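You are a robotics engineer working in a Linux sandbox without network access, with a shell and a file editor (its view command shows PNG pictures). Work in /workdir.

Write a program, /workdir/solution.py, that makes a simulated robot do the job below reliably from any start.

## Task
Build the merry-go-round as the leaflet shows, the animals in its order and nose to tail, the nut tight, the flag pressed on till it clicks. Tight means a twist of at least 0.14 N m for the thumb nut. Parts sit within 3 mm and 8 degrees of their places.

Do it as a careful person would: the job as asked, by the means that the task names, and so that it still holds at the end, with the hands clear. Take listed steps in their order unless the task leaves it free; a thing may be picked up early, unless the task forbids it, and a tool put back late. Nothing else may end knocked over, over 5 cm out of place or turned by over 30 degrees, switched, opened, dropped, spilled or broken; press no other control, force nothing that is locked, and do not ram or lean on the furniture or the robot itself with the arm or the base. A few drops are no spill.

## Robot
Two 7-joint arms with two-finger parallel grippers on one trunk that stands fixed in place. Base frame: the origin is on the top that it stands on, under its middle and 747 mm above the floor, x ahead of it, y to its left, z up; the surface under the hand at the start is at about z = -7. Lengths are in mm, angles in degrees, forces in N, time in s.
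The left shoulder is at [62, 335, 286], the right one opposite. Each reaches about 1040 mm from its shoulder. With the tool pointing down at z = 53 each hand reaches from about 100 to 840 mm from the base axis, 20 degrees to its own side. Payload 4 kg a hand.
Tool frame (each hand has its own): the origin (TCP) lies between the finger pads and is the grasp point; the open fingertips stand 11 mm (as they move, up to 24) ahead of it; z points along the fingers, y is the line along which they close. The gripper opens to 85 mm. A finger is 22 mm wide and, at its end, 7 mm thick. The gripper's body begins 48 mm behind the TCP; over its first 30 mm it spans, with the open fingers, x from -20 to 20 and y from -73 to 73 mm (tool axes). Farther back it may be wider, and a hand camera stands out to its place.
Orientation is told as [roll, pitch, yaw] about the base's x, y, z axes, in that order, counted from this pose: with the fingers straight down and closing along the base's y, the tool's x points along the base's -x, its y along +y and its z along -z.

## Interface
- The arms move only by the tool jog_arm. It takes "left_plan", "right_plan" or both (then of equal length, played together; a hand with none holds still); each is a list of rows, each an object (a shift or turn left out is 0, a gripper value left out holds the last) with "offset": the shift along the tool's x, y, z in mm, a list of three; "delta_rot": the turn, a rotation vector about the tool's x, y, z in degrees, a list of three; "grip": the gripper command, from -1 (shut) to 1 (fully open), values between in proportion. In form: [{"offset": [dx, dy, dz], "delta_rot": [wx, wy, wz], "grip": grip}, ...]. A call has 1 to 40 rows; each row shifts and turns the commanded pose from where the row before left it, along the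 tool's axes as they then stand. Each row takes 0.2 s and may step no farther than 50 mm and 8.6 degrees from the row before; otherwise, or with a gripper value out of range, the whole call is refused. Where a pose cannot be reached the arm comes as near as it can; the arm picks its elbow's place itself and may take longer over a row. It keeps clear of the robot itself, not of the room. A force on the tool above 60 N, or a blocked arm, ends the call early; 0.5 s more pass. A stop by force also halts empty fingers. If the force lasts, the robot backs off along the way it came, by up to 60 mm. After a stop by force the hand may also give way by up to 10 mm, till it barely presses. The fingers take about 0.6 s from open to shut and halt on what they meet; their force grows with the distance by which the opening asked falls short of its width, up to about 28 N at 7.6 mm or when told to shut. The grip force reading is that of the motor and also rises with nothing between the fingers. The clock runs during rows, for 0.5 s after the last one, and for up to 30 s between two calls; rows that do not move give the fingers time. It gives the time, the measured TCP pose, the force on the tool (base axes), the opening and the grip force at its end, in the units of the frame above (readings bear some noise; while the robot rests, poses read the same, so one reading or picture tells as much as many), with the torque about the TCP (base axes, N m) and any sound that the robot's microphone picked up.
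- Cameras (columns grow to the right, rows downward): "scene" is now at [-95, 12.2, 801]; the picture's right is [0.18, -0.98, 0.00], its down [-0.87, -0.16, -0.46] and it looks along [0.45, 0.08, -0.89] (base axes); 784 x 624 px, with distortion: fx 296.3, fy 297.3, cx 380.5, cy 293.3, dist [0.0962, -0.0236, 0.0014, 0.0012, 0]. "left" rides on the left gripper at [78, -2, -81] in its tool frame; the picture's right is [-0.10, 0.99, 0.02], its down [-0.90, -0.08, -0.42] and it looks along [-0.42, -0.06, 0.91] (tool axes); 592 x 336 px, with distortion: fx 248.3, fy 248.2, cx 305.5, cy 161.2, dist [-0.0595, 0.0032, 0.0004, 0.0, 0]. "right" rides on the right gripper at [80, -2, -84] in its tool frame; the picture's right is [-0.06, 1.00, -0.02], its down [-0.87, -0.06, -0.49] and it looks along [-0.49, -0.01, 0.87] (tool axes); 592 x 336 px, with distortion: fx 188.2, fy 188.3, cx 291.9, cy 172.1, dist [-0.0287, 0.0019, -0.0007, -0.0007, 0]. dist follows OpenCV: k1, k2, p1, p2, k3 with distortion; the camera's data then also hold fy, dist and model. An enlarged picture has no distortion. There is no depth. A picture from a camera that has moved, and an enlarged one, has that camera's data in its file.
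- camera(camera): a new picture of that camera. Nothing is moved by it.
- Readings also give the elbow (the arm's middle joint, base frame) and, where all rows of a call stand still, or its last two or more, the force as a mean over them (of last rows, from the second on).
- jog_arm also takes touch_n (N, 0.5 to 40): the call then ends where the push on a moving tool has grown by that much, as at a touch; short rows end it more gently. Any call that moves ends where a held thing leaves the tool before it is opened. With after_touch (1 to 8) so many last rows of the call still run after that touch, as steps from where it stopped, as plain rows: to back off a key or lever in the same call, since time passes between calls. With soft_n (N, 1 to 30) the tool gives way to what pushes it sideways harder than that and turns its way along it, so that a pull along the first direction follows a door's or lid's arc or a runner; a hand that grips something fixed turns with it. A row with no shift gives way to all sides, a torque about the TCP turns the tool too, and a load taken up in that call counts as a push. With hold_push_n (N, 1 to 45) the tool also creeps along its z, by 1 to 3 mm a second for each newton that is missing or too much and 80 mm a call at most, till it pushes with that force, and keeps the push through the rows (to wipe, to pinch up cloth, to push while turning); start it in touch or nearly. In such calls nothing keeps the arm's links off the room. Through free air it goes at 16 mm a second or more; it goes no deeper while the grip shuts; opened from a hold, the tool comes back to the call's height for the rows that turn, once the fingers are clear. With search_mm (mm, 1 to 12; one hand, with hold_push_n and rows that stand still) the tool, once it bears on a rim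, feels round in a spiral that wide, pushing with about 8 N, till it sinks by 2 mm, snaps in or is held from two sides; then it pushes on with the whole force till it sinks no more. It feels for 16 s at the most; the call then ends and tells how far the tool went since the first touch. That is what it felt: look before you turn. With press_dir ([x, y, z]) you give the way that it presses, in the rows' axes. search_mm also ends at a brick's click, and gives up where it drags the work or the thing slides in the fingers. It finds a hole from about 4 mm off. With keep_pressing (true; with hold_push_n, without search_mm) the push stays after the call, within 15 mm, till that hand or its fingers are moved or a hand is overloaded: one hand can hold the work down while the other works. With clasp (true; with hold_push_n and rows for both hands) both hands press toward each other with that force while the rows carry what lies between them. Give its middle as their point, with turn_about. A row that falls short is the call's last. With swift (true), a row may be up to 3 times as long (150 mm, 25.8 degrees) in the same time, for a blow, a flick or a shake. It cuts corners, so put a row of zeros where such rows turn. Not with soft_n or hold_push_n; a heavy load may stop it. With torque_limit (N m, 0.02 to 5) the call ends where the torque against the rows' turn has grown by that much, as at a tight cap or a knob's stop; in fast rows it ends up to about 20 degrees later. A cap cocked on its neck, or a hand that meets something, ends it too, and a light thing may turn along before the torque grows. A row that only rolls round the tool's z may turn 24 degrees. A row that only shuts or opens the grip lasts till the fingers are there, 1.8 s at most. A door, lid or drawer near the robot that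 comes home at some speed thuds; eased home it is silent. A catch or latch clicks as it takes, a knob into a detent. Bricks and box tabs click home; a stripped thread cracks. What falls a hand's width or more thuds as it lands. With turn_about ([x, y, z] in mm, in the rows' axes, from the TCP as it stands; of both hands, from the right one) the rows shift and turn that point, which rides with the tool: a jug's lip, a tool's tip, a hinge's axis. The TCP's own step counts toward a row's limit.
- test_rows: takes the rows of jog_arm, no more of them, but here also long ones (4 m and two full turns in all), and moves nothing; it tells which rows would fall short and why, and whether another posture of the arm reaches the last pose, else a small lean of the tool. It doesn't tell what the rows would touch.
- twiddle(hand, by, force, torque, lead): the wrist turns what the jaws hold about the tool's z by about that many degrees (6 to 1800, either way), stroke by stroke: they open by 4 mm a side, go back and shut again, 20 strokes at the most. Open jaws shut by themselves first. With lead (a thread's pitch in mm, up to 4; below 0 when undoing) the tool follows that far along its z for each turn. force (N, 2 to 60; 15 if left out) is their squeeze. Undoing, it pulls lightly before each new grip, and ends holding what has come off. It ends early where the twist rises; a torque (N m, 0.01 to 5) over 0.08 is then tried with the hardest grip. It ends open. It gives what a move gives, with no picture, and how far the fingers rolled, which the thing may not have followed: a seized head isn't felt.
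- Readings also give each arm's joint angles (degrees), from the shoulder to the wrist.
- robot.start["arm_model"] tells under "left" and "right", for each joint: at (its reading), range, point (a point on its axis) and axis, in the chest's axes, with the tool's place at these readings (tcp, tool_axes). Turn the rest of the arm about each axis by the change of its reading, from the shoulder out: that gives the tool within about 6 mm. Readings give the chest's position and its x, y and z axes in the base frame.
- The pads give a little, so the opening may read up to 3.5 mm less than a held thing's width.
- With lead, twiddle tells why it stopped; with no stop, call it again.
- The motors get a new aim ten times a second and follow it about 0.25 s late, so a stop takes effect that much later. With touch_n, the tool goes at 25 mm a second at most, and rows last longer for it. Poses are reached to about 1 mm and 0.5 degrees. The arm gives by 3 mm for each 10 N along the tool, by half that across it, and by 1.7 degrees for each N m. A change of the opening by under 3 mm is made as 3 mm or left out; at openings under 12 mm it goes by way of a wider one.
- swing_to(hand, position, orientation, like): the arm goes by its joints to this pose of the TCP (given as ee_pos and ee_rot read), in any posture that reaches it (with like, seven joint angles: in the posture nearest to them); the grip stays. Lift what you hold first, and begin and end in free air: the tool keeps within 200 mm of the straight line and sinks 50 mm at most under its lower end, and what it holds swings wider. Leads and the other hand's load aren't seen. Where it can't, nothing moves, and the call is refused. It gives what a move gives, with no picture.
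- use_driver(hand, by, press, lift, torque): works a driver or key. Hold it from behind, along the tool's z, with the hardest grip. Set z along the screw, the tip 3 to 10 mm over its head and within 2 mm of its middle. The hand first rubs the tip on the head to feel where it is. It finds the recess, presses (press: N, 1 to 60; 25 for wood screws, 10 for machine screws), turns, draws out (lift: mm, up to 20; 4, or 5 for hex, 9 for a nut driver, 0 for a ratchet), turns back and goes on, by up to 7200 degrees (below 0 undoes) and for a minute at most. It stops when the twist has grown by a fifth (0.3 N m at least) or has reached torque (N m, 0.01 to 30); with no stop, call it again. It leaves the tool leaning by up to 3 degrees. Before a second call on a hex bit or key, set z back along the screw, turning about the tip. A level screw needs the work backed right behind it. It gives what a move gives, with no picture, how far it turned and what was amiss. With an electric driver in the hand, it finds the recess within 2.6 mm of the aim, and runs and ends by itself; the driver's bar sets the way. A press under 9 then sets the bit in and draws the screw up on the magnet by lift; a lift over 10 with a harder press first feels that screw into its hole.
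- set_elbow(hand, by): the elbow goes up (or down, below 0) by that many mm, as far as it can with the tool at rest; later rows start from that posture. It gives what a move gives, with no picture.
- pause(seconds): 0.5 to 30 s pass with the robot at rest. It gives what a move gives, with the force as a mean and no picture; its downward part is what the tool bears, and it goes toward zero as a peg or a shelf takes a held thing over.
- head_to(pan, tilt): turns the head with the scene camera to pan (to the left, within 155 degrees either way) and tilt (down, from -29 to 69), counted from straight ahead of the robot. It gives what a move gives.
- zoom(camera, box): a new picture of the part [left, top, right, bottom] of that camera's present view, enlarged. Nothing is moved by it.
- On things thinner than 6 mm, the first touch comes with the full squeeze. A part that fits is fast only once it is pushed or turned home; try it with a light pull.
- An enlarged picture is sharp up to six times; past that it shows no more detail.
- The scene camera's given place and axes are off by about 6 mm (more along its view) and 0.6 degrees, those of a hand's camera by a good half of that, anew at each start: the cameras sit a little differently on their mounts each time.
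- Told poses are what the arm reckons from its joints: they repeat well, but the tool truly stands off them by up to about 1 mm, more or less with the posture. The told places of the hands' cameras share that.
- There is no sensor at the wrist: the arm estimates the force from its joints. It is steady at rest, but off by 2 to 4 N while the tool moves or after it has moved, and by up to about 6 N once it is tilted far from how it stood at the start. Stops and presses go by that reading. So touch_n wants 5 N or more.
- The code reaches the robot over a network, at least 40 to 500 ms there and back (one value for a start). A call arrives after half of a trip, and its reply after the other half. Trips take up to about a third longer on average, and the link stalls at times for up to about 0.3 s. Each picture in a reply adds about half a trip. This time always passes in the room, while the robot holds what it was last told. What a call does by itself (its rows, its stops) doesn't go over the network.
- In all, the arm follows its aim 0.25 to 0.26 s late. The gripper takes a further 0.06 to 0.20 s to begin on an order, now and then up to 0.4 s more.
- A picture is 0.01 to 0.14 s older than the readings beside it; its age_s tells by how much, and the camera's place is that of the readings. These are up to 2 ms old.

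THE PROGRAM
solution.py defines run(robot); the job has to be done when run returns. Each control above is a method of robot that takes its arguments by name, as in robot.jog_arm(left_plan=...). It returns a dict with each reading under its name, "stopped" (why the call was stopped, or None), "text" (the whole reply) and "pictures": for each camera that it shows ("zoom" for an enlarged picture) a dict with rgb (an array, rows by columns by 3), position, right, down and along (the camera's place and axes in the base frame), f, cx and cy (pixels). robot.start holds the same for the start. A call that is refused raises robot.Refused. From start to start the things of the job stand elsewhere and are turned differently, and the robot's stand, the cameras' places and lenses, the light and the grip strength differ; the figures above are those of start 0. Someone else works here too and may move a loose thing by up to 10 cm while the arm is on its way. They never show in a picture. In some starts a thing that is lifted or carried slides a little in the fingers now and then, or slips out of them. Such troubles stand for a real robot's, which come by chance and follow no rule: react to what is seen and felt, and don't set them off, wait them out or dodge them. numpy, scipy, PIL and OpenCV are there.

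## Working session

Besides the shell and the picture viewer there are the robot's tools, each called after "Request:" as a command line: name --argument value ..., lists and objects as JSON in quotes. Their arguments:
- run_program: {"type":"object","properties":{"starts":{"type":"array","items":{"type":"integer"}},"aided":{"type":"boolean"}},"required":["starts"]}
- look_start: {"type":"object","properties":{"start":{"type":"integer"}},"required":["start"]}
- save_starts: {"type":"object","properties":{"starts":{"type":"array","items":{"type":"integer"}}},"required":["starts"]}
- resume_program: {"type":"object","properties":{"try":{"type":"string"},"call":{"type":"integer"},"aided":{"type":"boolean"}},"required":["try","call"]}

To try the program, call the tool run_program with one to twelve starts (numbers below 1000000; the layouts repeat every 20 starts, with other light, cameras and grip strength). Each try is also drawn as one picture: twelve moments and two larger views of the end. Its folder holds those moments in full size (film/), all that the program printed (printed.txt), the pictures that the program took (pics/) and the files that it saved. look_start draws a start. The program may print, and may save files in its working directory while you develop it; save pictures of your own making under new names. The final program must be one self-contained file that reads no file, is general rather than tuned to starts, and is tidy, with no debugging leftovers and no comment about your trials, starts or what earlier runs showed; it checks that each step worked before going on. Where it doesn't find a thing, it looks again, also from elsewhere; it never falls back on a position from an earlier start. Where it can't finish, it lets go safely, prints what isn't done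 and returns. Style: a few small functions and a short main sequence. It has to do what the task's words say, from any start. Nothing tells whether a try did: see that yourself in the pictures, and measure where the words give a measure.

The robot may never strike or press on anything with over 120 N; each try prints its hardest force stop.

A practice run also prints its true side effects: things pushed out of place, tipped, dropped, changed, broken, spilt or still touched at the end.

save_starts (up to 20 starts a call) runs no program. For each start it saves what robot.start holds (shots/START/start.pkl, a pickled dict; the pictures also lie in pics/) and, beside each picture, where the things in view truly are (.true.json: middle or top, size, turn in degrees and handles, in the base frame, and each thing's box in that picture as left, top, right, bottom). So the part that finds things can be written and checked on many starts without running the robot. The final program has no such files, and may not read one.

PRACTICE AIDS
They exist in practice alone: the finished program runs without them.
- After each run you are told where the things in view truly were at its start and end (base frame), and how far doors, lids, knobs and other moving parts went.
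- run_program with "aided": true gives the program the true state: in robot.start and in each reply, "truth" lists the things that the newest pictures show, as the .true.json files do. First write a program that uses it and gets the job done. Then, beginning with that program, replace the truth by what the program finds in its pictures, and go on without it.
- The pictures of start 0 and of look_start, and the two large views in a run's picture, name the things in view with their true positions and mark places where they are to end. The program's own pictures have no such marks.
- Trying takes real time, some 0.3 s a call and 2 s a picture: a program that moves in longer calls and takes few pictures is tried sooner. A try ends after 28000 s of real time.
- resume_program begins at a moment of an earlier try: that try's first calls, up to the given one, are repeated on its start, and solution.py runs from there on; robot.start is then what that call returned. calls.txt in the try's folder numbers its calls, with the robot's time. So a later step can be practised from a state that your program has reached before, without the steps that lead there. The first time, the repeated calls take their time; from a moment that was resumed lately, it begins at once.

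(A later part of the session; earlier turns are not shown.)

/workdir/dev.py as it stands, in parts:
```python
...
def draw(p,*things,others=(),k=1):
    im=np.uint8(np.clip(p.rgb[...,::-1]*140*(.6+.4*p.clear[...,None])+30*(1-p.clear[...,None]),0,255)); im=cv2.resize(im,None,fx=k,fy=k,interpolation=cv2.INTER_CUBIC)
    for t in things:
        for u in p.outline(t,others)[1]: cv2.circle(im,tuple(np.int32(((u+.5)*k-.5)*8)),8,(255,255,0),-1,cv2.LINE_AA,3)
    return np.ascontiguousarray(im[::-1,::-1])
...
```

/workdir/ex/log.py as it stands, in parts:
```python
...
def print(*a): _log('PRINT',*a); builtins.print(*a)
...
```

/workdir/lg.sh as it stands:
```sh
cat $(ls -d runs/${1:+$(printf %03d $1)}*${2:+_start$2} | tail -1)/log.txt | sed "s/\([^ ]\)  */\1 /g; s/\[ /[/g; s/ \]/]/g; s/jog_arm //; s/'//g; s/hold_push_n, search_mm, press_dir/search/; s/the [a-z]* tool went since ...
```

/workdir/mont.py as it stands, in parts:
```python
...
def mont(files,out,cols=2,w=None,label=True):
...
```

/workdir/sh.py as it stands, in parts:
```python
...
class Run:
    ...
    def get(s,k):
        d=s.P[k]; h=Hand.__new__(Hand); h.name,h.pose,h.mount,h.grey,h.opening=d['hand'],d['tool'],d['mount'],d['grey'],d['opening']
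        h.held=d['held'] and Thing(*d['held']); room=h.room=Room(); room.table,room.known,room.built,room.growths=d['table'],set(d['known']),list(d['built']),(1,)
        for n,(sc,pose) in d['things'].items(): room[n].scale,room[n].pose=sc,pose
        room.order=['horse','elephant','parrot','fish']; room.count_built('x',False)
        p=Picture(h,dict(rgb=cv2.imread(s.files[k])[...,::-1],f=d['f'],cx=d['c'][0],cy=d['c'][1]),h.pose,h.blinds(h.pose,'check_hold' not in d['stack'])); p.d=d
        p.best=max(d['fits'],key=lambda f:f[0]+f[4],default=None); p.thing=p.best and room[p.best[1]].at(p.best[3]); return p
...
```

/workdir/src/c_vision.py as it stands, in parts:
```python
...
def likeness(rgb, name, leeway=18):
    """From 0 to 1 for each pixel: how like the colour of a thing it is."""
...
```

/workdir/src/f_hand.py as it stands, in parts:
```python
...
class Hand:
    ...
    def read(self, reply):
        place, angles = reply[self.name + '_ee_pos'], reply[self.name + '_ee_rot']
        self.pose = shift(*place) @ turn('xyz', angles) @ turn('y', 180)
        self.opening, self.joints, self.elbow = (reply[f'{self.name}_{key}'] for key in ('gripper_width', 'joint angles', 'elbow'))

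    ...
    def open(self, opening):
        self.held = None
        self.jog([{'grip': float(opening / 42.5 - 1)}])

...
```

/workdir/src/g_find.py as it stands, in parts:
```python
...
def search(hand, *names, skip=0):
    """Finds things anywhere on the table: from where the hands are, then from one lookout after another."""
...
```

Request:
run_program --starts '[6,9,18,23,22,24,25,26,27,28]' --aided true

```text
start 6: the program ran to its end; ended at 1177 s after 455 calls; force stops 1, the hardest at 65 N; side effects: none; picture: runs/040_start6/film.png
truly, at the start (base frame, mm): merry-go-round base middle [195.0, 124.0, 68.0], turned -95.0 degrees; round deck middle [195.0, 480.0, 12.0], turned 85.0 degrees; cone roof middle [219.0, 315.0, 14.0], turned 155.0 degrees; wooden horse middle [323.0, -145.0, 25.0], turned -176.0 degrees; wooden elephant middle [330.0, -212.0, 23.0], turned 4.0 degrees; wooden parrot middle [314.0, -12.0, 24.0], turned 4.0 degrees; wooden fish middle [319.0, -78.0, 24.0], turned 7.0 degrees; brass collar middle [169.0, -299.0, -4.0], turned -74.0 degrees; wooden column middle [243.0, -102.0, 25.0], turned 91.0 degrees; thumb nut middle [312.0, 59.0, -3.0], turned 11.0 degrees; wooden flag middle [152.0, -192.0, 3.0], turned 104.0 degrees; leaflet middle [492.0, 124.0, 124.0], turned -81.0 degrees; printed napkin middle [529.0, -267.0, 24.0], its own corners [[565.0, -242.0, -1.0], [549.0, -340.0, 5.0], [447.0, -223.0, 35.0], [519.0, -184.0, -9.0]], 18% lying open; plywood rack middle [283.0, -114.0, -2.0], turned -86.0 degrees; plywood board middle [242.0, 411.0, -5.0], turned -83.0 degrees
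truly, at the end (base frame, mm): merry-go-round base middle [195.0, 124.0, 68.0], turned -96.0 degrees; round deck middle [194.0, 124.0, 33.0], turned 125.0 degrees; cone roof middle [219.0, 315.0, 14.0], turned 155.0 degrees; wooden horse middle [294.0, -124.0, 26.0], turned 180.0 degrees; wooden elephant middle [330.0, -212.0, 23.0], turned 4.0 degrees; wooden parrot middle [314.0, -12.0, 24.0], turned 4.0 degrees; wooden fish middle [319.0, -78.0, 24.0], turned 7.0 degrees; wooden column middle [243.0, -102.0, 25.0], turned 91.0 degrees; thumb nut middle [312.0, 59.0, -3.0], turned 11.0 degrees; wooden flag middle [152.0, -192.0, 3.0], turned 104.0 degrees; plywood rack middle [283.0, -114.0, -2.0], turned -86.0 degrees; plywood board middle [242.0, 411.0, -5.0], turned -83.0 degrees; printed napkin middle [529.0, -267.0, 24.0], its own corners [[565.0, -242.0, -1.0], [549.0, -340.0, 5.0], [447.0, -223.0, 35.0], [519.0, -184.0, -9.0]], 18% lying open; plastic tub middle [502.0, 578.0, 38.0], turned -85.0 degrees; yellow t-shirt middle [542.0, 571.0, 19.0], its own corners (two of the hem, then the upper outer ends) [[606.0, 577.0, -3.0], [541.0, 571.0, -3.0], [519.0, 683.0, -4.0], [592.0, 492.0, -4.0]], the middle of its top edge [460.0, 607.0, 2.0], 20% lying open; leaflet middle [492.0, 124.0, 124.0], turned -81.0 degrees
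Trying again: the left hand fell short of its aim.
Trying again: the left hand was stopped on its way.
Trying again: the left hand fell short of its aim.
Trying again: the horse slipped out of the fingers.
Trying again: the horse cannot be taken as it lies.
Trying again: the horse cannot be taken as it lies.
Trying again: the horse cannot be taken as it lies.
Trying again: the horse cannot be taken as it lies.
Trying again: the horse cannot be taken as it lies.
Trying again: the horse cannot be taken as it lies.
Trying again: the horse cannot be taken as it lies.
Trying again: the horse cannot be taken as it lies.
Trying again: the horse cannot be taken as it lies.
Not done: mount horse, mount elephant, mount parrot, mount fish, mount column, mount horse, mount elephant, mount parrot, mount fish, mount roof, mount nut, tighten nut, mount flag, press flag

start 9: the program ran to its end; ended at 1876 s after 848 calls; force stops 0; side effects: none; picture: runs/040_start9/film.png
truly, at the start (base frame, mm): merry-go-round base middle [258.0, 95.0, 75.0], turned -97.0 degrees; round deck middle [227.0, 518.0, 15.0], turned 46.0 degrees; cone roof middle [317.0, 320.0, 17.0], turned -144.0 degrees; wooden horse middle [375.0, -137.0, 29.0], turned 171.0 degrees; wooden elephant middle [385.0, -66.0, 26.0], turned 171.0 degrees; wooden parrot middle [363.0, -208.0, 28.0], turned -9.0 degrees; wooden fish middle [354.0, -280.0, 28.0], turned 171.0 degrees; brass collar middle [341.0, -43.0, 12.0], turned 57.0 degrees; wooden column middle [289.0, -102.0, 29.0], turned -59.0 degrees; thumb nut middle [224.0, -317.0, -1.0], turned -175.0 degrees; wooden flag middle [203.0, -238.0, -1.0], turned 103.0 degrees; leaflet middle [539.0, 74.0, 125.0], turned -89.0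 degrees; plywood rack middle [329.0, -166.0, 0.0], turned -99.0 degrees; printed napkin middle [578.0, -311.0, 25.0], its own corners [[614.0, -287.0, 0.0], [596.0, -384.0, 6.0], [496.0, -265.0, 37.0], [569.0, -228.0, -7.0]], 18% lying open; plywood board middle [296.0, 375.0, -4.0], turned -87.0 degrees; yellow t-shirt middle [534.0, 495.0, 28.0], its own corners (two of the hem, then the upper outer ends) [[613.0, 503.0, -2.0], [541.0, 492.0, -2.0], [481.0, 592.0, -3.0], [592.0, 421.0, -3.0]], the middle of its top edge [449.0, 515.0, 1.0], 20% lying open
truly, at the end (base frame, mm): merry-go-round base middle [258.0, 95.0, 75.0], turned -97.0 degrees; round deck middle [258.0, 95.0, 38.0], turned 147.0 degrees; cone roof middle [259.0, 95.0, 114.0], turned -145.0 degrees; wooden horse middle [215.0, 123.0, 56.0], turned -123.0 degrees; wooden elephant middle [232.0, 50.0, 53.0], turned -33.0 degrees; wooden parrot middle [301.0, 66.0, 55.0], turned 57.0 degrees; brass collar middle [259.0, 95.0, 18.0], turned 11.0 degrees; thumb nut middle [258.0, 95.0, 138.0], turned 135.0 degrees; wooden flag middle [254.0, 91.0, 171.0], turned -140.0 degrees; plywood rack middle [329.0, -167.0, 0.0], turned -99.0 degrees; plywood board middle [296.0, 375.0, -4.0], turned -87.0 degrees; yellow t-shirt middle [534.0, 495.0, 28.0], its own corners (two of the hem, then the upper outer ends) [[613.0, 503.0, -2.0], [541.0, 492.0, -2.0], [481.0, 592.0, -3.0], [592.0, 421.0, -3.0]], the middle of its top edge [449.0, 515.0, 1.0], 20% lying open; plastic tub middle [537.0, 505.0, 35.0], turned -88.0 degrees; printed napkin middle [578.0, -311.0, 25.0], its own corners [[614.0, -287.0, 0.0], [596.0, -384.0, 6.0], [496.0, -265.0, 37.0], [569.0, -228.0, -7.0]], 18% lying open; leaflet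 middle [539.0, 74.0, 125.0], turned -89.0 degrees
All done.

start 18: the program ran to its end; ended at 1812 s after 843 calls; force stops 0; side effects: none; picture: runs/040_start18/film.png
truly, at the start (base frame, mm): merry-go-round base middle [270.0, 47.0, 69.0], turned -91.0 degrees; round deck middle [382.0, 241.0, 13.0], turned -92.0 degrees; cone roof middle [350.0, 405.0, 15.0], turned -13.0 degrees; wooden horse middle [338.0, -231.0, 26.0], turned 3.0 degrees; wooden elephant middle [323.0, -96.0, 23.0], turned -175.0 degrees; wooden parrot middle [344.0, -299.0, 25.0], turned -175.0 degrees; wooden fish middle [331.0, -164.0, 25.0], turned -175.0 degrees; brass collar middle [232.0, -176.0, 10.0], turned -71.0 degrees; wooden column middle [264.0, -165.0, 26.0], turned -76.0 degrees; thumb nut middle [121.0, -139.0, -3.0], turned 12.0 degrees; wooden flag middle [396.0, -391.0, -2.0], turned 44.0 degrees; printed napkin middle [540.0, -394.0, 24.0], its own corners [[579.0, -375.0, -1.0], [546.0, -468.0, 5.0], [466.0, -335.0, 36.0], [545.0, -309.0, -9.0]], 18% lying open; leaflet middle [572.0, 10.0, 124.0], turned -98.0 degrees; plywood rack middle [296.0, -201.0, -2.0], turned -85.0 degrees; plywood board middle [374.0, 324.0, -5.0], turned -88.0 degrees; yellow t-shirt middle [625.0, 410.0, 27.0], its own corners (two of the hem, then the upper outer ends) [[704.0, 405.0, -3.0], [632.0, 405.0, -3.0], [588.0, 513.0, -3.0], [670.0, 327.0, -3.0]], the middle of its top edge [544.0, 443.0, 0.0], 20% lying open
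truly, at the end (base frame, mm): merry-go-round base middle [270.0, 47.0, 69.0], turned -91.0 degrees; round deck middle [270.0, 47.0, 34.0], turned -145.0 degrees; cone roof middle [270.0, 46.0, 106.0], turned -52.0 degrees; wooden horse middle [299.0, 7.0, 51.0], turned 35.0 degrees; wooden elephant middle [308.0, 77.0, 48.0], turned 125.0 degrees; wooden parrot middle [243.0, 87.0, 50.0], turned -145.0 degrees; wooden fish middle [230.0, 19.0, 50.0], turned -55.0 degrees; brass collar middle [270.0, 46.0, 15.0], turned -110.0 degrees; wooden column middle [270.0, 46.0, 69.0], turned -87.0 degrees; thumb nut middle [270.0, 47.0, 129.0], turned 131.0 degrees; wooden flag middle [265.0, 43.0, 160.0], turned -141.0 degrees; plywood board middle [374.0, 324.0, -5.0], turned -88.0 degrees; plywood rack middle [296.0, -201.0, -2.0], turned -85.0 degrees; printed napkin middle [540.0, -394.0, 24.0], its own corners [[579.0, -375.0, -1.0], [546.0, -468.0, 5.0], [466.0, -335.0, 36.0], [545.0, -309.0, -9.0]], 18% lying open; yellow t-shirt middle [625.0, 410.0, 27.0], its own corners (two of the hem, then the upper outer ends) [[704.0, 405.0, -3.0], [632.0, 405.0, -3.0], [588.0, 513.0, -3.0], [670.0, 327.0, -3.0]], the middle of its top edge [544.0, 443.0, 0.0], 20% lying open; plastic tub middle [629.0, 419.0, 40.0], turned -97.0 degrees
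All done.

start 23: the program ran to its end; ended at 2183 s after 950 calls; force stops 0; side effects: none; picture: runs/040_start23/film.png
truly, at the start (base frame, mm): merry-go-round base middle [239.0, 60.0, 66.0], turned -92.0 degrees; round deck middle [305.0, 442.0, 13.0], turned 15.0 degrees; cone roof middle [300.0, 289.0, 15.0], turned 61.0 degrees; wooden horse middle [322.0, -193.0, 25.0], turned 172.0 degrees; wooden elephant middle [329.0, -129.0, 22.0], turned 172.0 degrees; wooden parrot middle [314.0, -257.0, 24.0], turned 170.0 degrees; wooden fish middle [305.0, -321.0, 24.0], turned 172.0 degrees; wooden column middle [247.0, -197.0, 25.0], turned -86.0 degrees; thumb nut middle [370.0, -256.0, -2.0], turned -9.0 degrees; wooden flag middle [254.0, -373.0, -2.0], turned -26.0 degrees; leaflet middle [525.0, 41.0, 125.0], turned -97.0 degrees; printed napkin middle [519.0, -368.0, 25.0], its own corners [[557.0, -347.0, -1.0], [529.0, -442.0, 6.0], [442.0, -313.0, 36.0], [519.0, -283.0, -8.0]], 18% lying open; plywood rack middle [281.0, -220.0, -2.0], turned -98.0 degrees; plywood board middle [312.0, 374.0, -4.0], turned -80.0 degrees
truly, at the end (base frame, mm): merry-go-round base middle [239.0, 60.0, 66.0], turned -92.0 degrees; round deck middle [239.0, 60.0, 33.0], turned 165.0 degrees; cone roof middle [239.0, 60.0, 101.0], turned 35.0 degrees; wooden horse middle [194.0, 71.0, 49.0], turned -105.0 degrees; wooden elephant middle [229.0, 15.0, 46.0], turned -14.0 degrees; wooden parrot middle [283.0, 48.0, 48.0], turned 75.0 degrees; wooden fish middle [251.0, 105.0, 48.0], turned 165.0 degrees; wooden column middle [240.0, 60.0, 66.0], turned -87.0 degrees; thumb nut middle [239.0, 60.0, 123.0], turned -69.0 degrees;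 wooden flag middle [236.0, 55.0, 152.0], turned -122.0 degrees; plywood board middle [313.0, 374.0, -4.0], turned -80.0 degrees; plywood rack middle [281.0, -220.0, -2.0], turned -98.0 degrees; printed napkin middle [519.0, -368.0, 25.0], its own corners [[557.0, -347.0, -1.0], [529.0, -442.0, 6.0], [442.0, -313.0, 36.0], [519.0, -283.0, -8.0]], 18% lying open; yellow t-shirt middle [562.0, 439.0, 28.0], its own corners (two of the hem, then the upper outer ends) [[642.0, 438.0, -3.0], [569.0, 435.0, -3.0], [520.0, 541.0, -3.0], [612.0, 359.0, -3.0]], the middle of its top edge [480.0, 468.0, 1.0], 20% lying open; plastic tub middle [566.0, 448.0, 37.0], turned -94.0 degrees; leaflet middle [525.0, 41.0, 125.0], turned -97.0 degrees
All done.

start 22: the program ran to its end; ended at 1840 s after 843 calls; force stops 0; side effects: none; picture: runs/040_start22/film.png
truly, at the start (base frame, mm): merry-go-round base middle [263.0, -149.0, 74.0], turned -85.0 degrees; round deck middle [291.0, 57.0, 18.0], turned -149.0 degrees; cone roof middle [258.0, 238.0, 20.0], turned 25.0 degrees; wooden horse middle [364.0, -415.0, 31.0], turned 178.0 degrees; wooden elephant middle [365.0, -280.0, 28.0], turned 180.0 degrees; wooden parrot middle [362.0, -483.0, 30.0], turned 178.0 degrees; wooden fish middle [365.0, -348.0, 30.0], turned 178.0 degrees; brass collar middle [121.0, -263.0, 1.0], turned 1.0 degrees; wooden column middle [275.0, -324.0, 31.0], turned 100.0 degrees; wooden flag middle [413.0, -383.0, 3.0], turned -3.0 degrees; leaflet middle [539.0, -147.0, 129.0], turned -87.0 degrees; printed napkin middle [572.0, -541.0, 29.0], its own corners [[608.0, -517.0, 4.0], [591.0, -614.0, 10.0], [490.0, -495.0, 41.0], [564.0, -457.0, -3.0]], 18% lying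 open; plywood board middle [309.0, 130.0, 1.0], turned -83.0 degrees; plywood rack middle [326.0, -380.0, 3.0], turned -92.0 degrees; yellow t-shirt middle [528.0, 266.0, 33.0], its own corners (two of the hem, then the upper outer ends) [[607.0, 273.0, 2.0], [536.0, 262.0, 2.0], [475.0, 362.0, 2.0], [586.0, 191.0, 2.0]], the middle of its top edge [444.0, 285.0, 6.0], 20% lying open; plastic tub middle [531.0, 275.0, 45.0], turned -88.0 degrees
truly, at the end (base frame, mm): merry-go-round base middle [264.0, -150.0, 74.0], turned -85.0 degrees; round deck middle [264.0, -150.0, 39.0], turned 89.0 degrees; cone roof middle [264.0, -150.0, 110.0], turned 35.0 degrees; wooden horse middle [263.0, -198.0, 56.0], turned 0.0 degrees; wooden elephant middle [312.0, -148.0, 53.0], turned 89.0 degrees; wooden parrot middle [266.0, -102.0, 55.0], turned 179.0 degrees; wooden fish middle [216.0, -148.0, 55.0], turned -90.0 degrees; wooden column middle [264.0, -149.0, 74.0], turned 111.0 degrees; thumb nut middle [264.0, -150.0, 133.0], turned -134.0 degrees; wooden flag middle [258.0, -151.0, 164.0], turned -167.0 degrees; plywood board middle [309.0, 130.0, 1.0], turned -83.0 degrees; plywood rack middle [326.0, -380.0, 3.0], turned -92.0 degrees; yellow t-shirt middle [528.0, 266.0, 33.0], its own corners (two of the hem, then the upper outer ends) [[607.0, 273.0, 2.0], [536.0, 262.0, 2.0], [475.0, 362.0, 2.0], [586.0, 191.0, 2.0]], the middle of its top edge [444.0, 285.0, 6.0], 20% lying open; plastic tub middle [531.0, 275.0, 45.0], turned -88.0 degrees; printed napkin middle [572.0, -541.0, 29.0], its own corners [[608.0, -517.0, 4.0], [591.0, -614.0, 10.0], [490.0, -495.0, 41.0], [564.0, -457.0, -3.0]], 18% lying open; leaflet middle [539.0, -147.0, 129.0], turned -87.0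 degrees
All done.

start 24: the program ran to its end; ended at 1875 s after 864 calls; force stops 0; side effects: none; picture: runs/040_start24/film.png
truly, at the start (base frame, mm): merry-go-round base middle [284.0, 5.0, 85.0], turned -92.0 degrees; round deck middle [306.0, 183.0, 21.0], turned -23.0 degrees; cone roof middle [275.0, 370.0, 23.0], turned 40.0 degrees; wooden horse middle [390.0, -270.0, 37.0], turned -173.0 degrees; wooden elephant middle [401.0, -344.0, 34.0], turned 7.0 degrees; wooden parrot middle [371.0, -121.0, 36.0], turned 7.0 degrees; wooden fish middle [381.0, -196.0, 36.0], turned -173.0 degrees; brass collar middle [218.0, -226.0, 4.0], turned 136.0 degrees; wooden column middle [303.0, -190.0, 37.0], turned 160.0 degrees; thumb nut middle [289.0, -128.0, 21.0], turned -133.0 degrees; wooden flag middle [473.0, -186.0, 6.0], turned 94.0 degrees; leaflet middle [557.0, 23.0, 131.0], turned -80.0 degrees; plywood rack middle [343.0, -238.0, 6.0], turned -83.0 degrees; printed napkin middle [607.0, -384.0, 32.0], its own corners [[642.0, -358.0, 6.0], [628.0, -456.0, 12.0], [524.0, -341.0, 43.0], [595.0, -301.0, -1.0]], 18% lying open; plywood board middle [287.0, 271.0, 3.0], turned -84.0 degrees; yellow t-shirt middle [532.0, 420.0, 34.0], its own corners (two of the hem, then the upper outer ends) [[611.0, 431.0, 4.0], [539.0, 417.0, 4.0], [475.0, 514.0, 4.0], [593.0, 348.0, 4.0]], the middle of its top edge [447.0, 436.0, 8.0], 20% lying open
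truly, at the end (base frame, mm): merry-go-round base middle [284.0, 5.0, 85.0], turned -92.0 degrees; round deck middle [284.0, 4.0, 46.0], turned 59.0 degrees; cone roof middle [283.0, 5.0, 125.0], turned 36.0 degrees; wooden horse middle [237.0, 31.0, 65.0], turned -121.0 degrees; wooden elephant middle [259.0, -43.0, 62.0], turned -31.0 degrees; wooden parrot middle [329.0, -24.0, 64.0], turned 59.0 degrees; wooden fish middle [312.0, 50.0, 64.0], turned 150.0 degrees; wooden column middle [283.0, 5.0, 84.0], turned 157.0 degrees; thumb nut middle [284.0, 5.0, 150.0], turned -125.0 degrees; wooden flag middle [278.0, 3.0, 184.0], turned -161.0 degrees; plywood rack middle [343.0, -238.0, 6.0], turned -83.0 degrees; plywood board middle [287.0, 271.0, 3.0], turned -84.0 degrees; yellow t-shirt middle [532.0, 420.0, 34.0], its own corners (two of the hem, then the upper outer ends) [[611.0, 431.0, 4.0], [539.0, 417.0, 4.0], [475.0, 514.0, 4.0], [593.0, 348.0, 4.0]], the middle of its top edge [447.0, 436.0, 8.0], 20% lying open; plastic tub middle [534.0, 430.0, 41.0], turned -86.0 degrees; printed napkin middle [607.0, -384.0, 32.0], its own corners [[642.0, -358.0, 6.0], [628.0, -456.0, 12.0], [524.0, -341.0, 43.0], [595.0, -301.0, -1.0]], 18% lying open; leaflet middle [557.0, 23.0, 131.0], turned -80.0 degrees
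Trying again: the collar is no longer where it was.
Trying again: the collar slipped out of the fingers.
All done.

start 25: the program ran to its end; ended at 2013 s after 850 calls; force stops 0; side effects: none; picture: runs/040_start25/film.png
truly, at the start (base frame, mm): merry-go-round base middle [285.0, 83.0, 73.0], turned -81.0 degrees; round deck middle [343.0, 481.0, 16.0], turned -55.0 degrees; cone roof middle [323.0, 279.0, 18.0], turned 138.0 degrees; wooden horse middle [379.0, -227.0, 30.0], turned 167.0 degrees; wooden elephant middle [405.0, -95.0, 27.0], turned 171.0 degrees; wooden parrot middle [394.0, -161.0, 28.0], turned 168.0 degrees; wooden fish middle [363.0, -293.0, 28.0], turned -13.0 degrees; wooden column middle [327.0, -152.0, 30.0], turned 123.0 degrees; thumb nut middle [407.0, 103.0, 1.0], turned -89.0 degrees; wooden flag middle [378.0, -295.0, 15.0], turned -156.0 degrees; leaflet middle [592.0, 61.0, 127.0], turned -97.0 degrees; printed napkin middle [599.0, -316.0, 28.0], its own corners [[637.0, -294.0, 2.0], [613.0, -390.0, 8.0], [521.0, -265.0, 39.0], [596.0, -232.0, -5.0]], 18% lying open; plywood rack middle [348.0, -186.0, 2.0], turned -103.0 degrees; plywood board middle [366.0, 369.0, -1.0], turned -96.0 degrees; yellow t-shirt middle [609.0, 492.0, 31.0], its own corners (two of the hem, then the upper outer ends) [[688.0, 494.0, 1.0], [616.0, 488.0, 0.0], [562.0, 591.0, 0.0], [662.0, 414.0, 0.0]], the middle of its top edge [526.0, 517.0, 4.0], 20% lying open; plastic tub middle [612.0, 501.0, 43.0], turned -92.0 degrees
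truly, at the end (base frame, mm): merry-go-round base middle [285.0, 83.0, 73.0], turned -81.0 degrees; round deck middle [285.0, 83.0, 37.0], turned -119.0 degrees; cone roof middle [285.0, 82.0, 109.0], turned 137.0 degrees; wooden horse middle [327.0, 61.0, 55.0], turned 61.0 degrees; wooden elephant middle [306.0, 127.0, 52.0], turned 152.0 degrees; wooden parrot middle [243.0, 108.0, 54.0], turned -119.0 degrees; wooden fish middle [261.0, 41.0, 53.0], turned -29.0 degrees; thumb nut middle [285.0, 83.0, 131.0], turned -133.0 degrees; wooden flag middle [280.0, 79.0, 162.0], turned -139.0 degrees; plywood board middle [366.0, 370.0, -1.0], turned -96.0 degrees; plywood rack middle [348.0, -186.0, 2.0], turned -102.0 degrees; printed napkin middle [599.0, -316.0, 28.0], its own corners [[637.0, -294.0, 2.0], [613.0, -390.0, 8.0], [521.0, -265.0, 39.0], [596.0, -232.0, -5.0]], 18% lying open; yellow t-shirt middle [609.0, 492.0, 31.0], its own corners (two of the hem, then the upper outer ends) [[688.0, 494.0, 1.0], [616.0, 488.0, 0.0], [562.0, 591.0, 0.0], [662.0, 414.0, 0.0]], the middle of its top edge [526.0, 517.0, 4.0], 20% lying open; plastic tub middle [612.0, 501.0, 43.0], turned -92.0 degrees; leaflet middle [592.0, 61.0, 127.0], turned -97.0 degrees
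All done.

start 26: the program ran to its end; ended at 2114 s after 824 calls; force stops 0; side effects: none; picture: runs/040_start26/film.png
truly, at the start (base frame, mm): merry-go-round base middle [195.0, 123.0, 68.0], turned -95.0 degrees; round deck middle [195.0, 480.0, 12.0], turned 85.0 degrees; cone roof middle [219.0, 315.0, 14.0], turned 155.0 degrees; wooden horse middle [323.0, -145.0, 25.0], turned -177.0 degrees; wooden elephant middle [329.0, -212.0, 23.0], turned 4.0 degrees; wooden parrot middle [314.0, -12.0, 24.0], turned 4.0 degrees; wooden fish middle [319.0, -78.0, 24.0], turned 7.0 degrees; brass collar middle [168.0, -299.0, -4.0], turned -74.0 degrees; wooden column middle [243.0, -102.0, 25.0], turned 91.0 degrees; thumb nut middle [312.0, 59.0, -3.0], turned 10.0 degrees; wooden flag middle [152.0, -192.0, 3.0], turned 104.0 degrees; leaflet middle [492.0, 124.0, 124.0], turned -81.0 degrees; printed napkin middle [529.0, -268.0, 24.0], its own corners [[565.0, -242.0, -1.0], [549.0, -340.0, 5.0], [447.0, -223.0, 35.0], [519.0, -184.0, -9.0]], 18% lying open; plywood rack middle [283.0, -114.0, -2.0], turned -87.0 degrees; plywood board middle [242.0, 411.0, -5.0], turned -83.0 degrees; yellow t-shirt middle [473.0, 539.0, 27.0], its own corners (two of the hem, then the upper outer ends) [[552.0, 548.0, -3.0], [481.0, 535.0, -3.0], [419.0, 634.0, -4.0], [532.0, 465.0, -4.0]], the middle of its top edge [388.0, 557.0, 0.0], 20% lying open
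truly, at the end (base frame, mm): merry-go-round base middle [195.0, 123.0, 68.0], turned -95.0 degrees; round deck middle [195.0, 123.0, 33.0], turned -10.0 degrees; cone roof middle [195.0, 123.0, 104.0], turned 175.0 degrees; wooden horse middle [242.0, 114.0, 50.0], turned 80.0 degrees; wooden elephant middle [201.0, 170.0, 47.0], turned 170.0 degrees; wooden parrot middle [147.0, 132.0, 49.0], turned -100.0 degrees; wooden fish middle [186.0, 76.0, 49.0], turned -10.0 degrees; thumb nut middle [195.0, 123.0, 126.0], turned -72.0 degrees; wooden flag middle [199.0, 119.0, 157.0], turned -45.0 degrees; plywood rack middle [283.0, -114.0, -2.0], turned -86.0 degrees; plywood board middle [242.0, 411.0, -5.0], turned -83.0 degrees; yellow t-shirt middle [473.0, 539.0, 27.0], its own corners (two of the hem, then the upper outer ends) [[552.0, 548.0, -3.0], [481.0, 535.0, -3.0], [419.0, 634.0, -4.0], [532.0, 465.0, -4.0]], the middle of its top edge [388.0, 557.0, 0.0], 20% lying open; plastic tub middle [476.0, 548.0, 38.0], turned -87.0 degrees; printed napkin middle [529.0, -268.0, 24.0], its own corners [[565.0, -242.0, -1.0], [549.0, -340.0, 5.0], [447.0, -223.0, 35.0], [519.0, -184.0, -9.0]], 18% lying open; leaflet middle [492.0, 124.0, 124.0], turned -81.0 degrees
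All done.

start 27: the program ran to its end; ended at 2038 s after 949 calls; force stops 0; side effects: none; picture: runs/040_start27/film.png
truly, at the start (base frame, mm): merry-go-round base middle [270.0, -86.0, 75.0], turned -106.0 degrees; round deck middle [301.0, 130.0, 20.0], turned 2.0 degrees; cone roof middle [283.0, 360.0, 22.0], turned -35.0 degrees; wooden horse middle [359.0, -295.0, 33.0], turned 174.0 degrees; wooden elephant middle [364.0, -228.0, 30.0], turned 174.0 degrees; wooden parrot middle [347.0, -429.0, 31.0], turned 174.0 degrees; wooden fish middle [353.0, -362.0, 31.0], turned 174.0 degrees; brass collar middle [368.0, -120.0, 3.0], turned -15.0 degrees; wooden column middle [299.0, -280.0, 33.0], turned 125.0 degrees; thumb nut middle [401.0, -525.0, 4.0], turned -57.0 degrees; wooden flag middle [220.0, -416.0, 4.0], turned -45.0 degrees; leaflet middle [563.0, -80.0, 131.0], turned -95.0 degrees; printed napkin middle [549.0, -488.0, 31.0], its own corners [[588.0, -468.0, 5.0], [557.0, -562.0, 12.0], [474.0, -431.0, 42.0], [552.0, -403.0, -2.0]], 18% lying open; plywood rack middle [318.0, -325.0, 5.0], turned -96.0 degrees; plywood board middle [348.0, 229.0, 2.0], turned -100.0 degrees; yellow t-shirt middle [613.0, 318.0, 34.0], its own corners (two of the hem, then the upper outer ends) [[693.0, 315.0, 4.0], [620.0, 314.0, 4.0], [574.0, 420.0, 3.0], [661.0, 236.0, 3.0]], the middle of its top edge [532.0, 349.0, 7.0], 20% lying open
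truly, at the end (base frame, mm): merry-go-round base middle [270.0, -86.0, 75.0], turned -106.0 degrees; round deck middle [270.0, -87.0, 40.0], turned 57.0 degrees; cone roof middle [270.0, -87.0, 111.0], turned -22.0 degrees; wooden horse middle [229.0, -61.0, 57.0], turned -122.0 degrees; wooden elephant middle [246.0, -128.0, 55.0], turned -32.0 degrees; wooden parrot middle [309.0, -113.0, 56.0], turned 57.0 degrees; wooden fish middle [296.0, -46.0, 56.0], turned 147.0 degrees; brass collar middle [270.0, -86.0, 22.0], turned 145.0 degrees; thumb nut middle [270.0, -86.0, 134.0], turned -151.0 degrees; wooden flag middle [272.0, -92.0, 165.0], turned -71.0 degrees; plywood board middle [348.0, 229.0, 2.0], turned -100.0 degrees; plywood rack middle [319.0, -325.0, 5.0], turned -95.0 degrees; printed napkin middle [549.0, -488.0, 31.0], its own corners [[588.0, -468.0, 5.0], [557.0, -562.0, 12.0], [474.0, -431.0, 42.0], [552.0, -403.0, -2.0]], 18% lying open; yellow t-shirt middle [613.0, 318.0, 34.0], its own corners (two of the hem, then the upper outer ends) [[693.0, 315.0, 4.0], [620.0, 314.0, 4.0], [574.0, 420.0, 3.0], [661.0, 236.0, 3.0]], the middle of its top edge [532.0, 349.0, 7.0], 20% lying open; plastic tub middle [617.0, 327.0, 45.0], turned -95.0 degrees; leaflet middle [563.0, -80.0, 131.0], turned -95.0 degrees
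All done.

start 28: the program ran to its end; ended at 1791 s after 864 calls; force stops 0; side effects: none; picture: runs/040_start28/film.png
truly, at the start (base frame, mm): merry-go-round base middle [267.0, -17.0, 82.0], turned -83.0 degrees; round deck middle [311.0, 179.0, 21.0], turned 75.0 degrees; cone roof middle [298.0, 363.0, 23.0], turned -161.0 degrees; wooden horse middle [404.0, -201.0, 36.0], turned -168.0 degrees; wooden elephant middle [436.0, -343.0, 32.0], turned 12.0 degrees; wooden parrot middle [388.0, -130.0, 34.0], turned 12.0 degrees; wooden fish middle [419.0, -272.0, 34.0], turned -168.0 degrees; brass collar middle [393.0, -446.0, 3.0], turned 106.0 degrees; wooden column middle [314.0, -210.0, 36.0], turned 160.0 degrees; thumb nut middle [310.0, -431.0, 5.0], turned 108.0 degrees; wooden flag middle [221.0, -190.0, 5.0], turned -133.0 degrees; leaflet middle [546.0, 35.0, 131.0], turned -83.0 degrees; printed napkin middle [621.0, -376.0, 31.0], its own corners [[655.0, -348.0, 6.0], [645.0, -447.0, 12.0], [536.0, -336.0, 43.0], [606.0, -293.0, -2.0]], 18% lying open; plywood rack middle [371.0, -245.0, 5.0], turned -78.0 degrees; plywood board middle [291.0, 267.0, 2.0], turned -80.0 degrees
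truly, at the end (base frame, mm): merry-go-round base middle [267.0, -17.0, 82.0], turned -83.0 degrees; round deck middle [268.0, -18.0, 44.0], turned 5.0 degrees; cone roof middle [268.0, -18.0, 121.0], turned -159.0 degrees; wooden horse middle [273.0, -70.0, 63.0], turned 5.0 degrees; wooden elephant middle [319.0, -11.0, 59.0], turned 95.0 degrees; wooden parrot middle [264.0, 34.0, 61.0], turned -175.0 degrees; wooden fish middle [216.0, -22.0, 61.0], turned -85.0 degrees; brass collar middle [267.0, -17.0, 24.0], turned 105.0 degrees; wooden column middle [268.0, -18.0, 81.0], turned 148.0 degrees; thumb nut middle [267.0, -17.0, 145.0], turned 40.0 degrees; wooden flag middle [261.0, -19.0, 178.0], turned -165.0 degrees; plywood rack middle [371.0, -244.0, 6.0], turned -78.0 degrees; plywood board middle [291.0, 267.0, 2.0], turned -80.0 degrees; yellow t-shirt middle [514.0, 426.0, 34.0], its own corners (two of the hem, then the upper outer ends) [[593.0, 439.0, 4.0], [522.0, 423.0, 4.0], [454.0, 517.0, 4.0], [578.0, 356.0, 4.0]], the middle of its top edge [428.0, 438.0, 7.0], 20% lying open; plastic tub middle [516.0, 435.0, 46.0], turned -83.0 degrees; leaflet middle [546.0, 35.0, 131.0], turned -83.0 degrees
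All done.
```

```bash
cd /workdir; X="set_elbow\|spot \|look " bash lg.sh 40 6 | awk '$1>60 && $1<820' | grep -v "TROUBLE\|glance\|is_seated" | cut -c1-180 | head -42; cat > st6.py <<'E'
import re,glob,sys,numpy as np
for f in sum([sorted(glob.glob(f'runs/{int(r):03d}_start*/joints.txt')) for r in sys.argv[1:]],[]):
    by=float(re.search(r'calibrate right.*?\[\s*\S+\s+(\S+)',open(f.replace('joints','log')).read())[1]); out=''
    for h,wall in ('r',min(-460,by-620)),('l',max(460,by+560)):
        A=np.array([list(map(int,re.findall(r'-?\d+',l))) for l in open(f) if l.split()[2]==h][2:])
        out+=f" {h} q6min {A[:,11].min()} q5 {abs(A[:,10]).max()} wall {abs(A[:,14]-wall).min():.0f} ex {A[:,13].min()}"
    print(f.split('/')[1],out)
E
python st6.py 40
```

```text
120 calibrate right s=0.956 table -8.9 [194.9 123.3 68] y0 t0.0 err[-0.1 -0.7 0] y-95 t0
120 note_tub [[476.0, 548.0, 38.0], [297.0, 232.0, 95.0]]
125 read_leaflet [horse, elephant, parrot, fish]
209 calibrate left s=0.956 table -9.1 [194.6 123.3 67.9] y20 t0.0 err[-0.4 -0.7 -0.1] y-95 t0
287 locate collar p49 0.94 [168.5 -299.1 -3.9] y55 t0.0 err[-0.5 -0.1 0.1] y-74 t0
299 #167 [touch_n] [178.8 -300 18.2] F [-0.2 -1.9 0.7] w 39.7 
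301 pick collar (179, 43) w24.0 [7.3 -0.7 23.6]
310 check_hold p52 own0.90 both0.88>0.89/1/10 fix0.88[-0.4 0.2 -0.1] d[-1.2 -0.1 0.1 0.4 0.3 0] [193.7 123.1 169.3] y35 t0.5 err[-1.3 0.1 0.3] y-95 t0
324 #188 [touch_n] [205.8 120.6 153.8] F [-0.7 -0.9 0.7] w 24.0 : TOUCH
326 #189 [hold_push_n, press_dir] [205.8 120.6 153.7] F [-0.6 -2.5 8.5] w 24.0 
330 #190 [search] [203.5 118.4 146.8] F [0 -2 1.6] w 24.0 went: [-2.3, -2.0, -6.7] : SANK
332 #191 [touch_n] [203.7 118.4 146.8] F [-0.4 -2.2 1.6] w 24.0 : TOUCH
333 #192 [hold_push_n, press_dir] [203.6 118.5 146.7] F [-0.7 -3.6 7.8] w 24.0 
342 #193 [search] [203.9 119 63.1] F [-1.9 -1.4 0.5] w 24.0 went: [0.3, 0.4, -83.5]
345 #194 [touch_n] [203.9 118.8 37.6] F [-2 -1.3 2.1] w 24.0 : TOUCH
345 lower collar True (158, 41) short 0.5
348 place base
353 locate collar p57 0.93 [196 121.9 16] y32 t0.0 err[1 -1.1 1] y-96 t0
367 locate deck p60 0.92 [194.9 480.2 11.9] y175 t0.0 err[-0.1 0.2 -0.1] y85 t0
375 locate roof p62 0.95 [219.3 314.9 13.5] y2 t0.0 err[0.3 -0.1 -0.5] y155 t0
392 PRINT Trying again: the left hand fell short of its aim.
398 #222 [] [294.2 485.1 130.8] F [-0.3 0.2 0.8] w 51.2 stops so far: 1, the hardest at 65 N : the force on the tool passed its limit at 65 N (the readings are from after the stop)
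398 PRINT Trying again: the left hand was stopped on its way.
407 locate deck p64 0.90 [194.9 480 11.5] y85 t0.0 err[-0.1 -0 -0.5] y85 t0
418 locate roof p66 0.96 [219.3 314.8 13.5] y0 t0.0 err[0.3 -0.2 -0.5] y155 t0
444 PRINT Trying again: the left hand fell short of its aim.
453 locate deck p68 0.92 [194.8 480.1 11.6] y-5 t0.0 err[-0.2 0.1 -0.4] y85 t0
463 locate roof p70 0.95 [219.5 314.7 13.7] y4 t0.0 err[0.5 -0.3 -0.3] y155 t0
492 #257 [touch_n] [203.9 477.2 35.3] F [-1.6 -1.1 2.5] w 42.2 stops so far: 1, the hardest at 65 N
494 pick deck (156, 43) w28.2 [8.7 0.7 24.4]
506 check_hold p73 own0.87 both0.85>0.85/2/10 fix0.88[0.2 -1.9 0.1] d[0.7 0.7 -0 -0.2 0.1 -0.6] [193.7 123.7 177.2] y36 t0.6 err[-0.3 -0.3 -0.8] y126 t0
521 #278 [touch_n] [204.3 126.9 156.9] F [-0.3 -0.2 3] w 28.2 stops so far: 1, the hardest at 65 N : TOUCH
523 #279 [hold_push_n, press_dir] [204.4 127 156.8] F [-0.4 0.3 8.7] w 28.2 stops so far: 1, the hardest at 65 N
540 #280 [search] [205.5 126.9 155.9] F [-8.7 -2.4 6.2] w 27.5 went: [1.1, -0.2, -0.7] stops so far: 1, the hardest at 65 N
541 #281 [touch_n] [205.5 127 155.8] F [-1.5 -1.1 2] w 27.5 stops so far: 1, the hardest at 65 N : TOUCH
543 #282 [hold_push_n, press_dir] [205.6 127 155.8] F [-1.4 -0.7 7.9] w 27.5 stops so far: 1, the hardest at 65 N
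548 #283 [search] [203.1 127 146.6] F [-0.7 -0.8 1.8] w 27.5 went: [-2.6, 0.0, -9.2] stops so far: 1, the hardest at 65 N : SANK
549 #284 [touch_n] [203.3 126.9 146.2] F [-0.3 -0.5 0.6] w 27.5 stops so far: 1, the hardest at 65 N : TOUCH
551 #285 [hold_push_n, press_dir] [203.2 126.6 140.6] F [-1.5 -1.2 1.5] w 27.5 stops so far: 1, the hardest at 65 N
557 #286 [touch_n] [203.4 127 71.9] F [0.6 -1.7 0.3] w 27.5 stops so far: 1, the hardest at 65 N : TOUCH
559 #287 [hold_push_n, press_dir] [203.4 127.3 67.3] F [0.5 -4.9 2.4] w 27.5 stops so far: 1, the hardest at 65 N
561 #288 [touch_n] [203.5 127.2 55.8] F [-1.8 -2.9 2.3] w 27.5 stops so far: 1, the hardest at 65 N : TOUCH
040_start18  r q6min 33 q5 53 wall 178 ex 78 l q6min 37 q5 59 wall 94 ex 91
040_start22  r q6min 31 q5 39 wall 208 ex -36 l q6min 41 q5 41 wall 76 ex 57
040_start23  r q6min 19 q5 51 wall 141 ex -38 l q6min 37 q5 45 wall 178 ex 57
040_start24  r q6min 33 q5 68 wall 176 ex 60 l q6min 42 q5 49 wall 106 ex 91
040_start25  r q6min 33 q5 46 wall 134 ex 51 l q6min 43 q5 38 wall 210 ex 20
040_start26  r q6min 32 q5 46 wall 158 ex 65 l q6min 35 q5 33 wall 311 ex 94
040_start27  r q6min 30 q5 57 wall 245 ex 33 l q6min 39 q5 59 wall 115 ex 64
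040_start28  r q6min 30 q5 73 wall 169 ex 82 l q6min 31 q5 43 wall 82 ex 93
040_start6  r q6min 41 q5 39 wall 145 ex 75 l q6min 42 q5 43 wall 253 ex -4
040_start9  r q6min 11 q5 50 wall 139 ex 50 l q6min 43 q5 52 wall 203 ex -31
```

```bash
cd /workdir && grep -l "leant" runs/040*/log.txt; grep -H note_tub runs/040*/log.txt runs/03[78]*/log.txt | grep -v array | cut -c1-100; python - <<'E'
from sh import *
ims=[]
for a,b in (40,6),(40,26),(40,22),(40,9):
    r=Run(a,b); k=[d['k'] for d in r.P if d['stack'][-1]=='prepare'][0]; p=r.get(k); ims.append(draw(p))
    if b in(6,26): ims.append(np.uint8(likeness(p.rgb,'base')[::-1,::-1,None]*[255,255,255]))
mont(ims,'v/a.png',3,420)
E
X="set_elbow\|spot " bash lg.sh 40 6 | awk '$1>570 && $1<860' | grep -v "TROUBLE\|is_seated" | sed 's/stops so far.*N//' | cut -c1-170 | head -24
```

```text
runs/040_start22/log.txt:108 note_tub [[531.0, 275.0, 45.0], [304.0, 228.0, 97.0]]
runs/040_start6/log.txt:120 note_tub [[476.0, 548.0, 38.0], [297.0, 232.0, 95.0]]
runs/037_start10/log.txt:81 note_tub [[549.0, 399.0, 40.0], [298.0, 222.0, 88.0]]
runs/037_start2/log.txt:84 note_tub [[531.0, 275.0, 45.0], [304.0, 228.0, 97.0]]
runs/038_start6/log.txt:204 note_tub [[476.0, 548.0, 38.0], [297.0, 232.0, 95.0]]
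575 look deck (-179, 15) p77 0.89 [194.5 124.1 32.4] y35 t0.1 err[0.5 0.1 -0.6] y125 t0
582 look deck (99, 0) p78 0.91 [194.7 124.7 32.7] y35 t0.2 err[0.7 0.7 -0.3] y125 t0
582 locate deck p78 0.90 [194.8 124.3 32.9] y35 t0.0 err[0.8 0.3 -0.1] y125 t0
582 glance base True p79 0.85 d[0.5 0.8 0] y19.9
588 look horse (99, 0) p80 0.86 [322.9 -145.3 26.2] y-177 t0.2 err[-0.1 -0.3 1.2] y-176 t0
597 look horse (-99, 15) p81 0.89 [323.7 -144.2 26.4] y-176 t0.3 err[0.7 0.8 1.4] y-176 t0
597 locate horse p81 0.85 [323.4 -145 25.7] y-177 t0.0 err[0.4 -0 0.7] y-176 t0
630 glance horse True p82 0.82 d[0 0 -0.1] y-176.6
636 #319 [touch_n] [343.3 -143.5 45.4] F [-0.5 -1.6 0.6] w 23.7 
637 pick horse (3, -29) w9.6 [7.9 -0.4 27.2]
642 #322 [] [337.6 -59.8 135.4] F [-1.4 -1.6 -0.8] w 0.0 heard: thud  : the held thing left the tool
642 PRINT Trying again: the horse slipped out of the fingers.
674 look horse (-59, 15) p88 0.82 [294.6 -122.9 27.5] y-178 t81.9 err[0.6 1.1 1.5] y180 t82
680 look horse (-139, 15) p89 0.79 [295.1 -123.5 27.1] y-179 t80.8 err[1.1 0.5 1.1] y180 t82
680 locate horse p89 0.80 [295 -123.5 26.8] y-180 t81.4 err[1 0.5 0.8] y180 t82
688 look column (-99, 15) p90 0.94 [243.6 -103.4 23.8] y129 t1.9 err[0.6 -1.4 -1.2] y91 t0
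697 look column (139, 15) p91 0.94 [242.2 -101.2 23.8] y0 t2.0 err[-0.8 0.8 -1.2] y91 t0
697 locate column p91 0.94 [243.6 -102 25.7] y-127 t0.0 err[0.6 -0 0.7] y91 t0
697 drag horse False (139, 15)
697 drag horse False (-110, 30)
697 PRINT Trying again: the horse cannot be taken as it lies.
731 look horse (139, 15) p92 0.82 [293.7 -123.7 25.4] y180 t80.8 err[-0.3 0.3 -0.6] y180 t82
739 look horse (-99, 15) p93 0.88 [294.5 -122.9 27.3] y-178 t81.5 err[0.5 1.1 1.3] y180 t82
739 locate horse p93 0.85 [294.4 -124 26] y179 t81.5 err[0.4 -0 0] y180 t82
```

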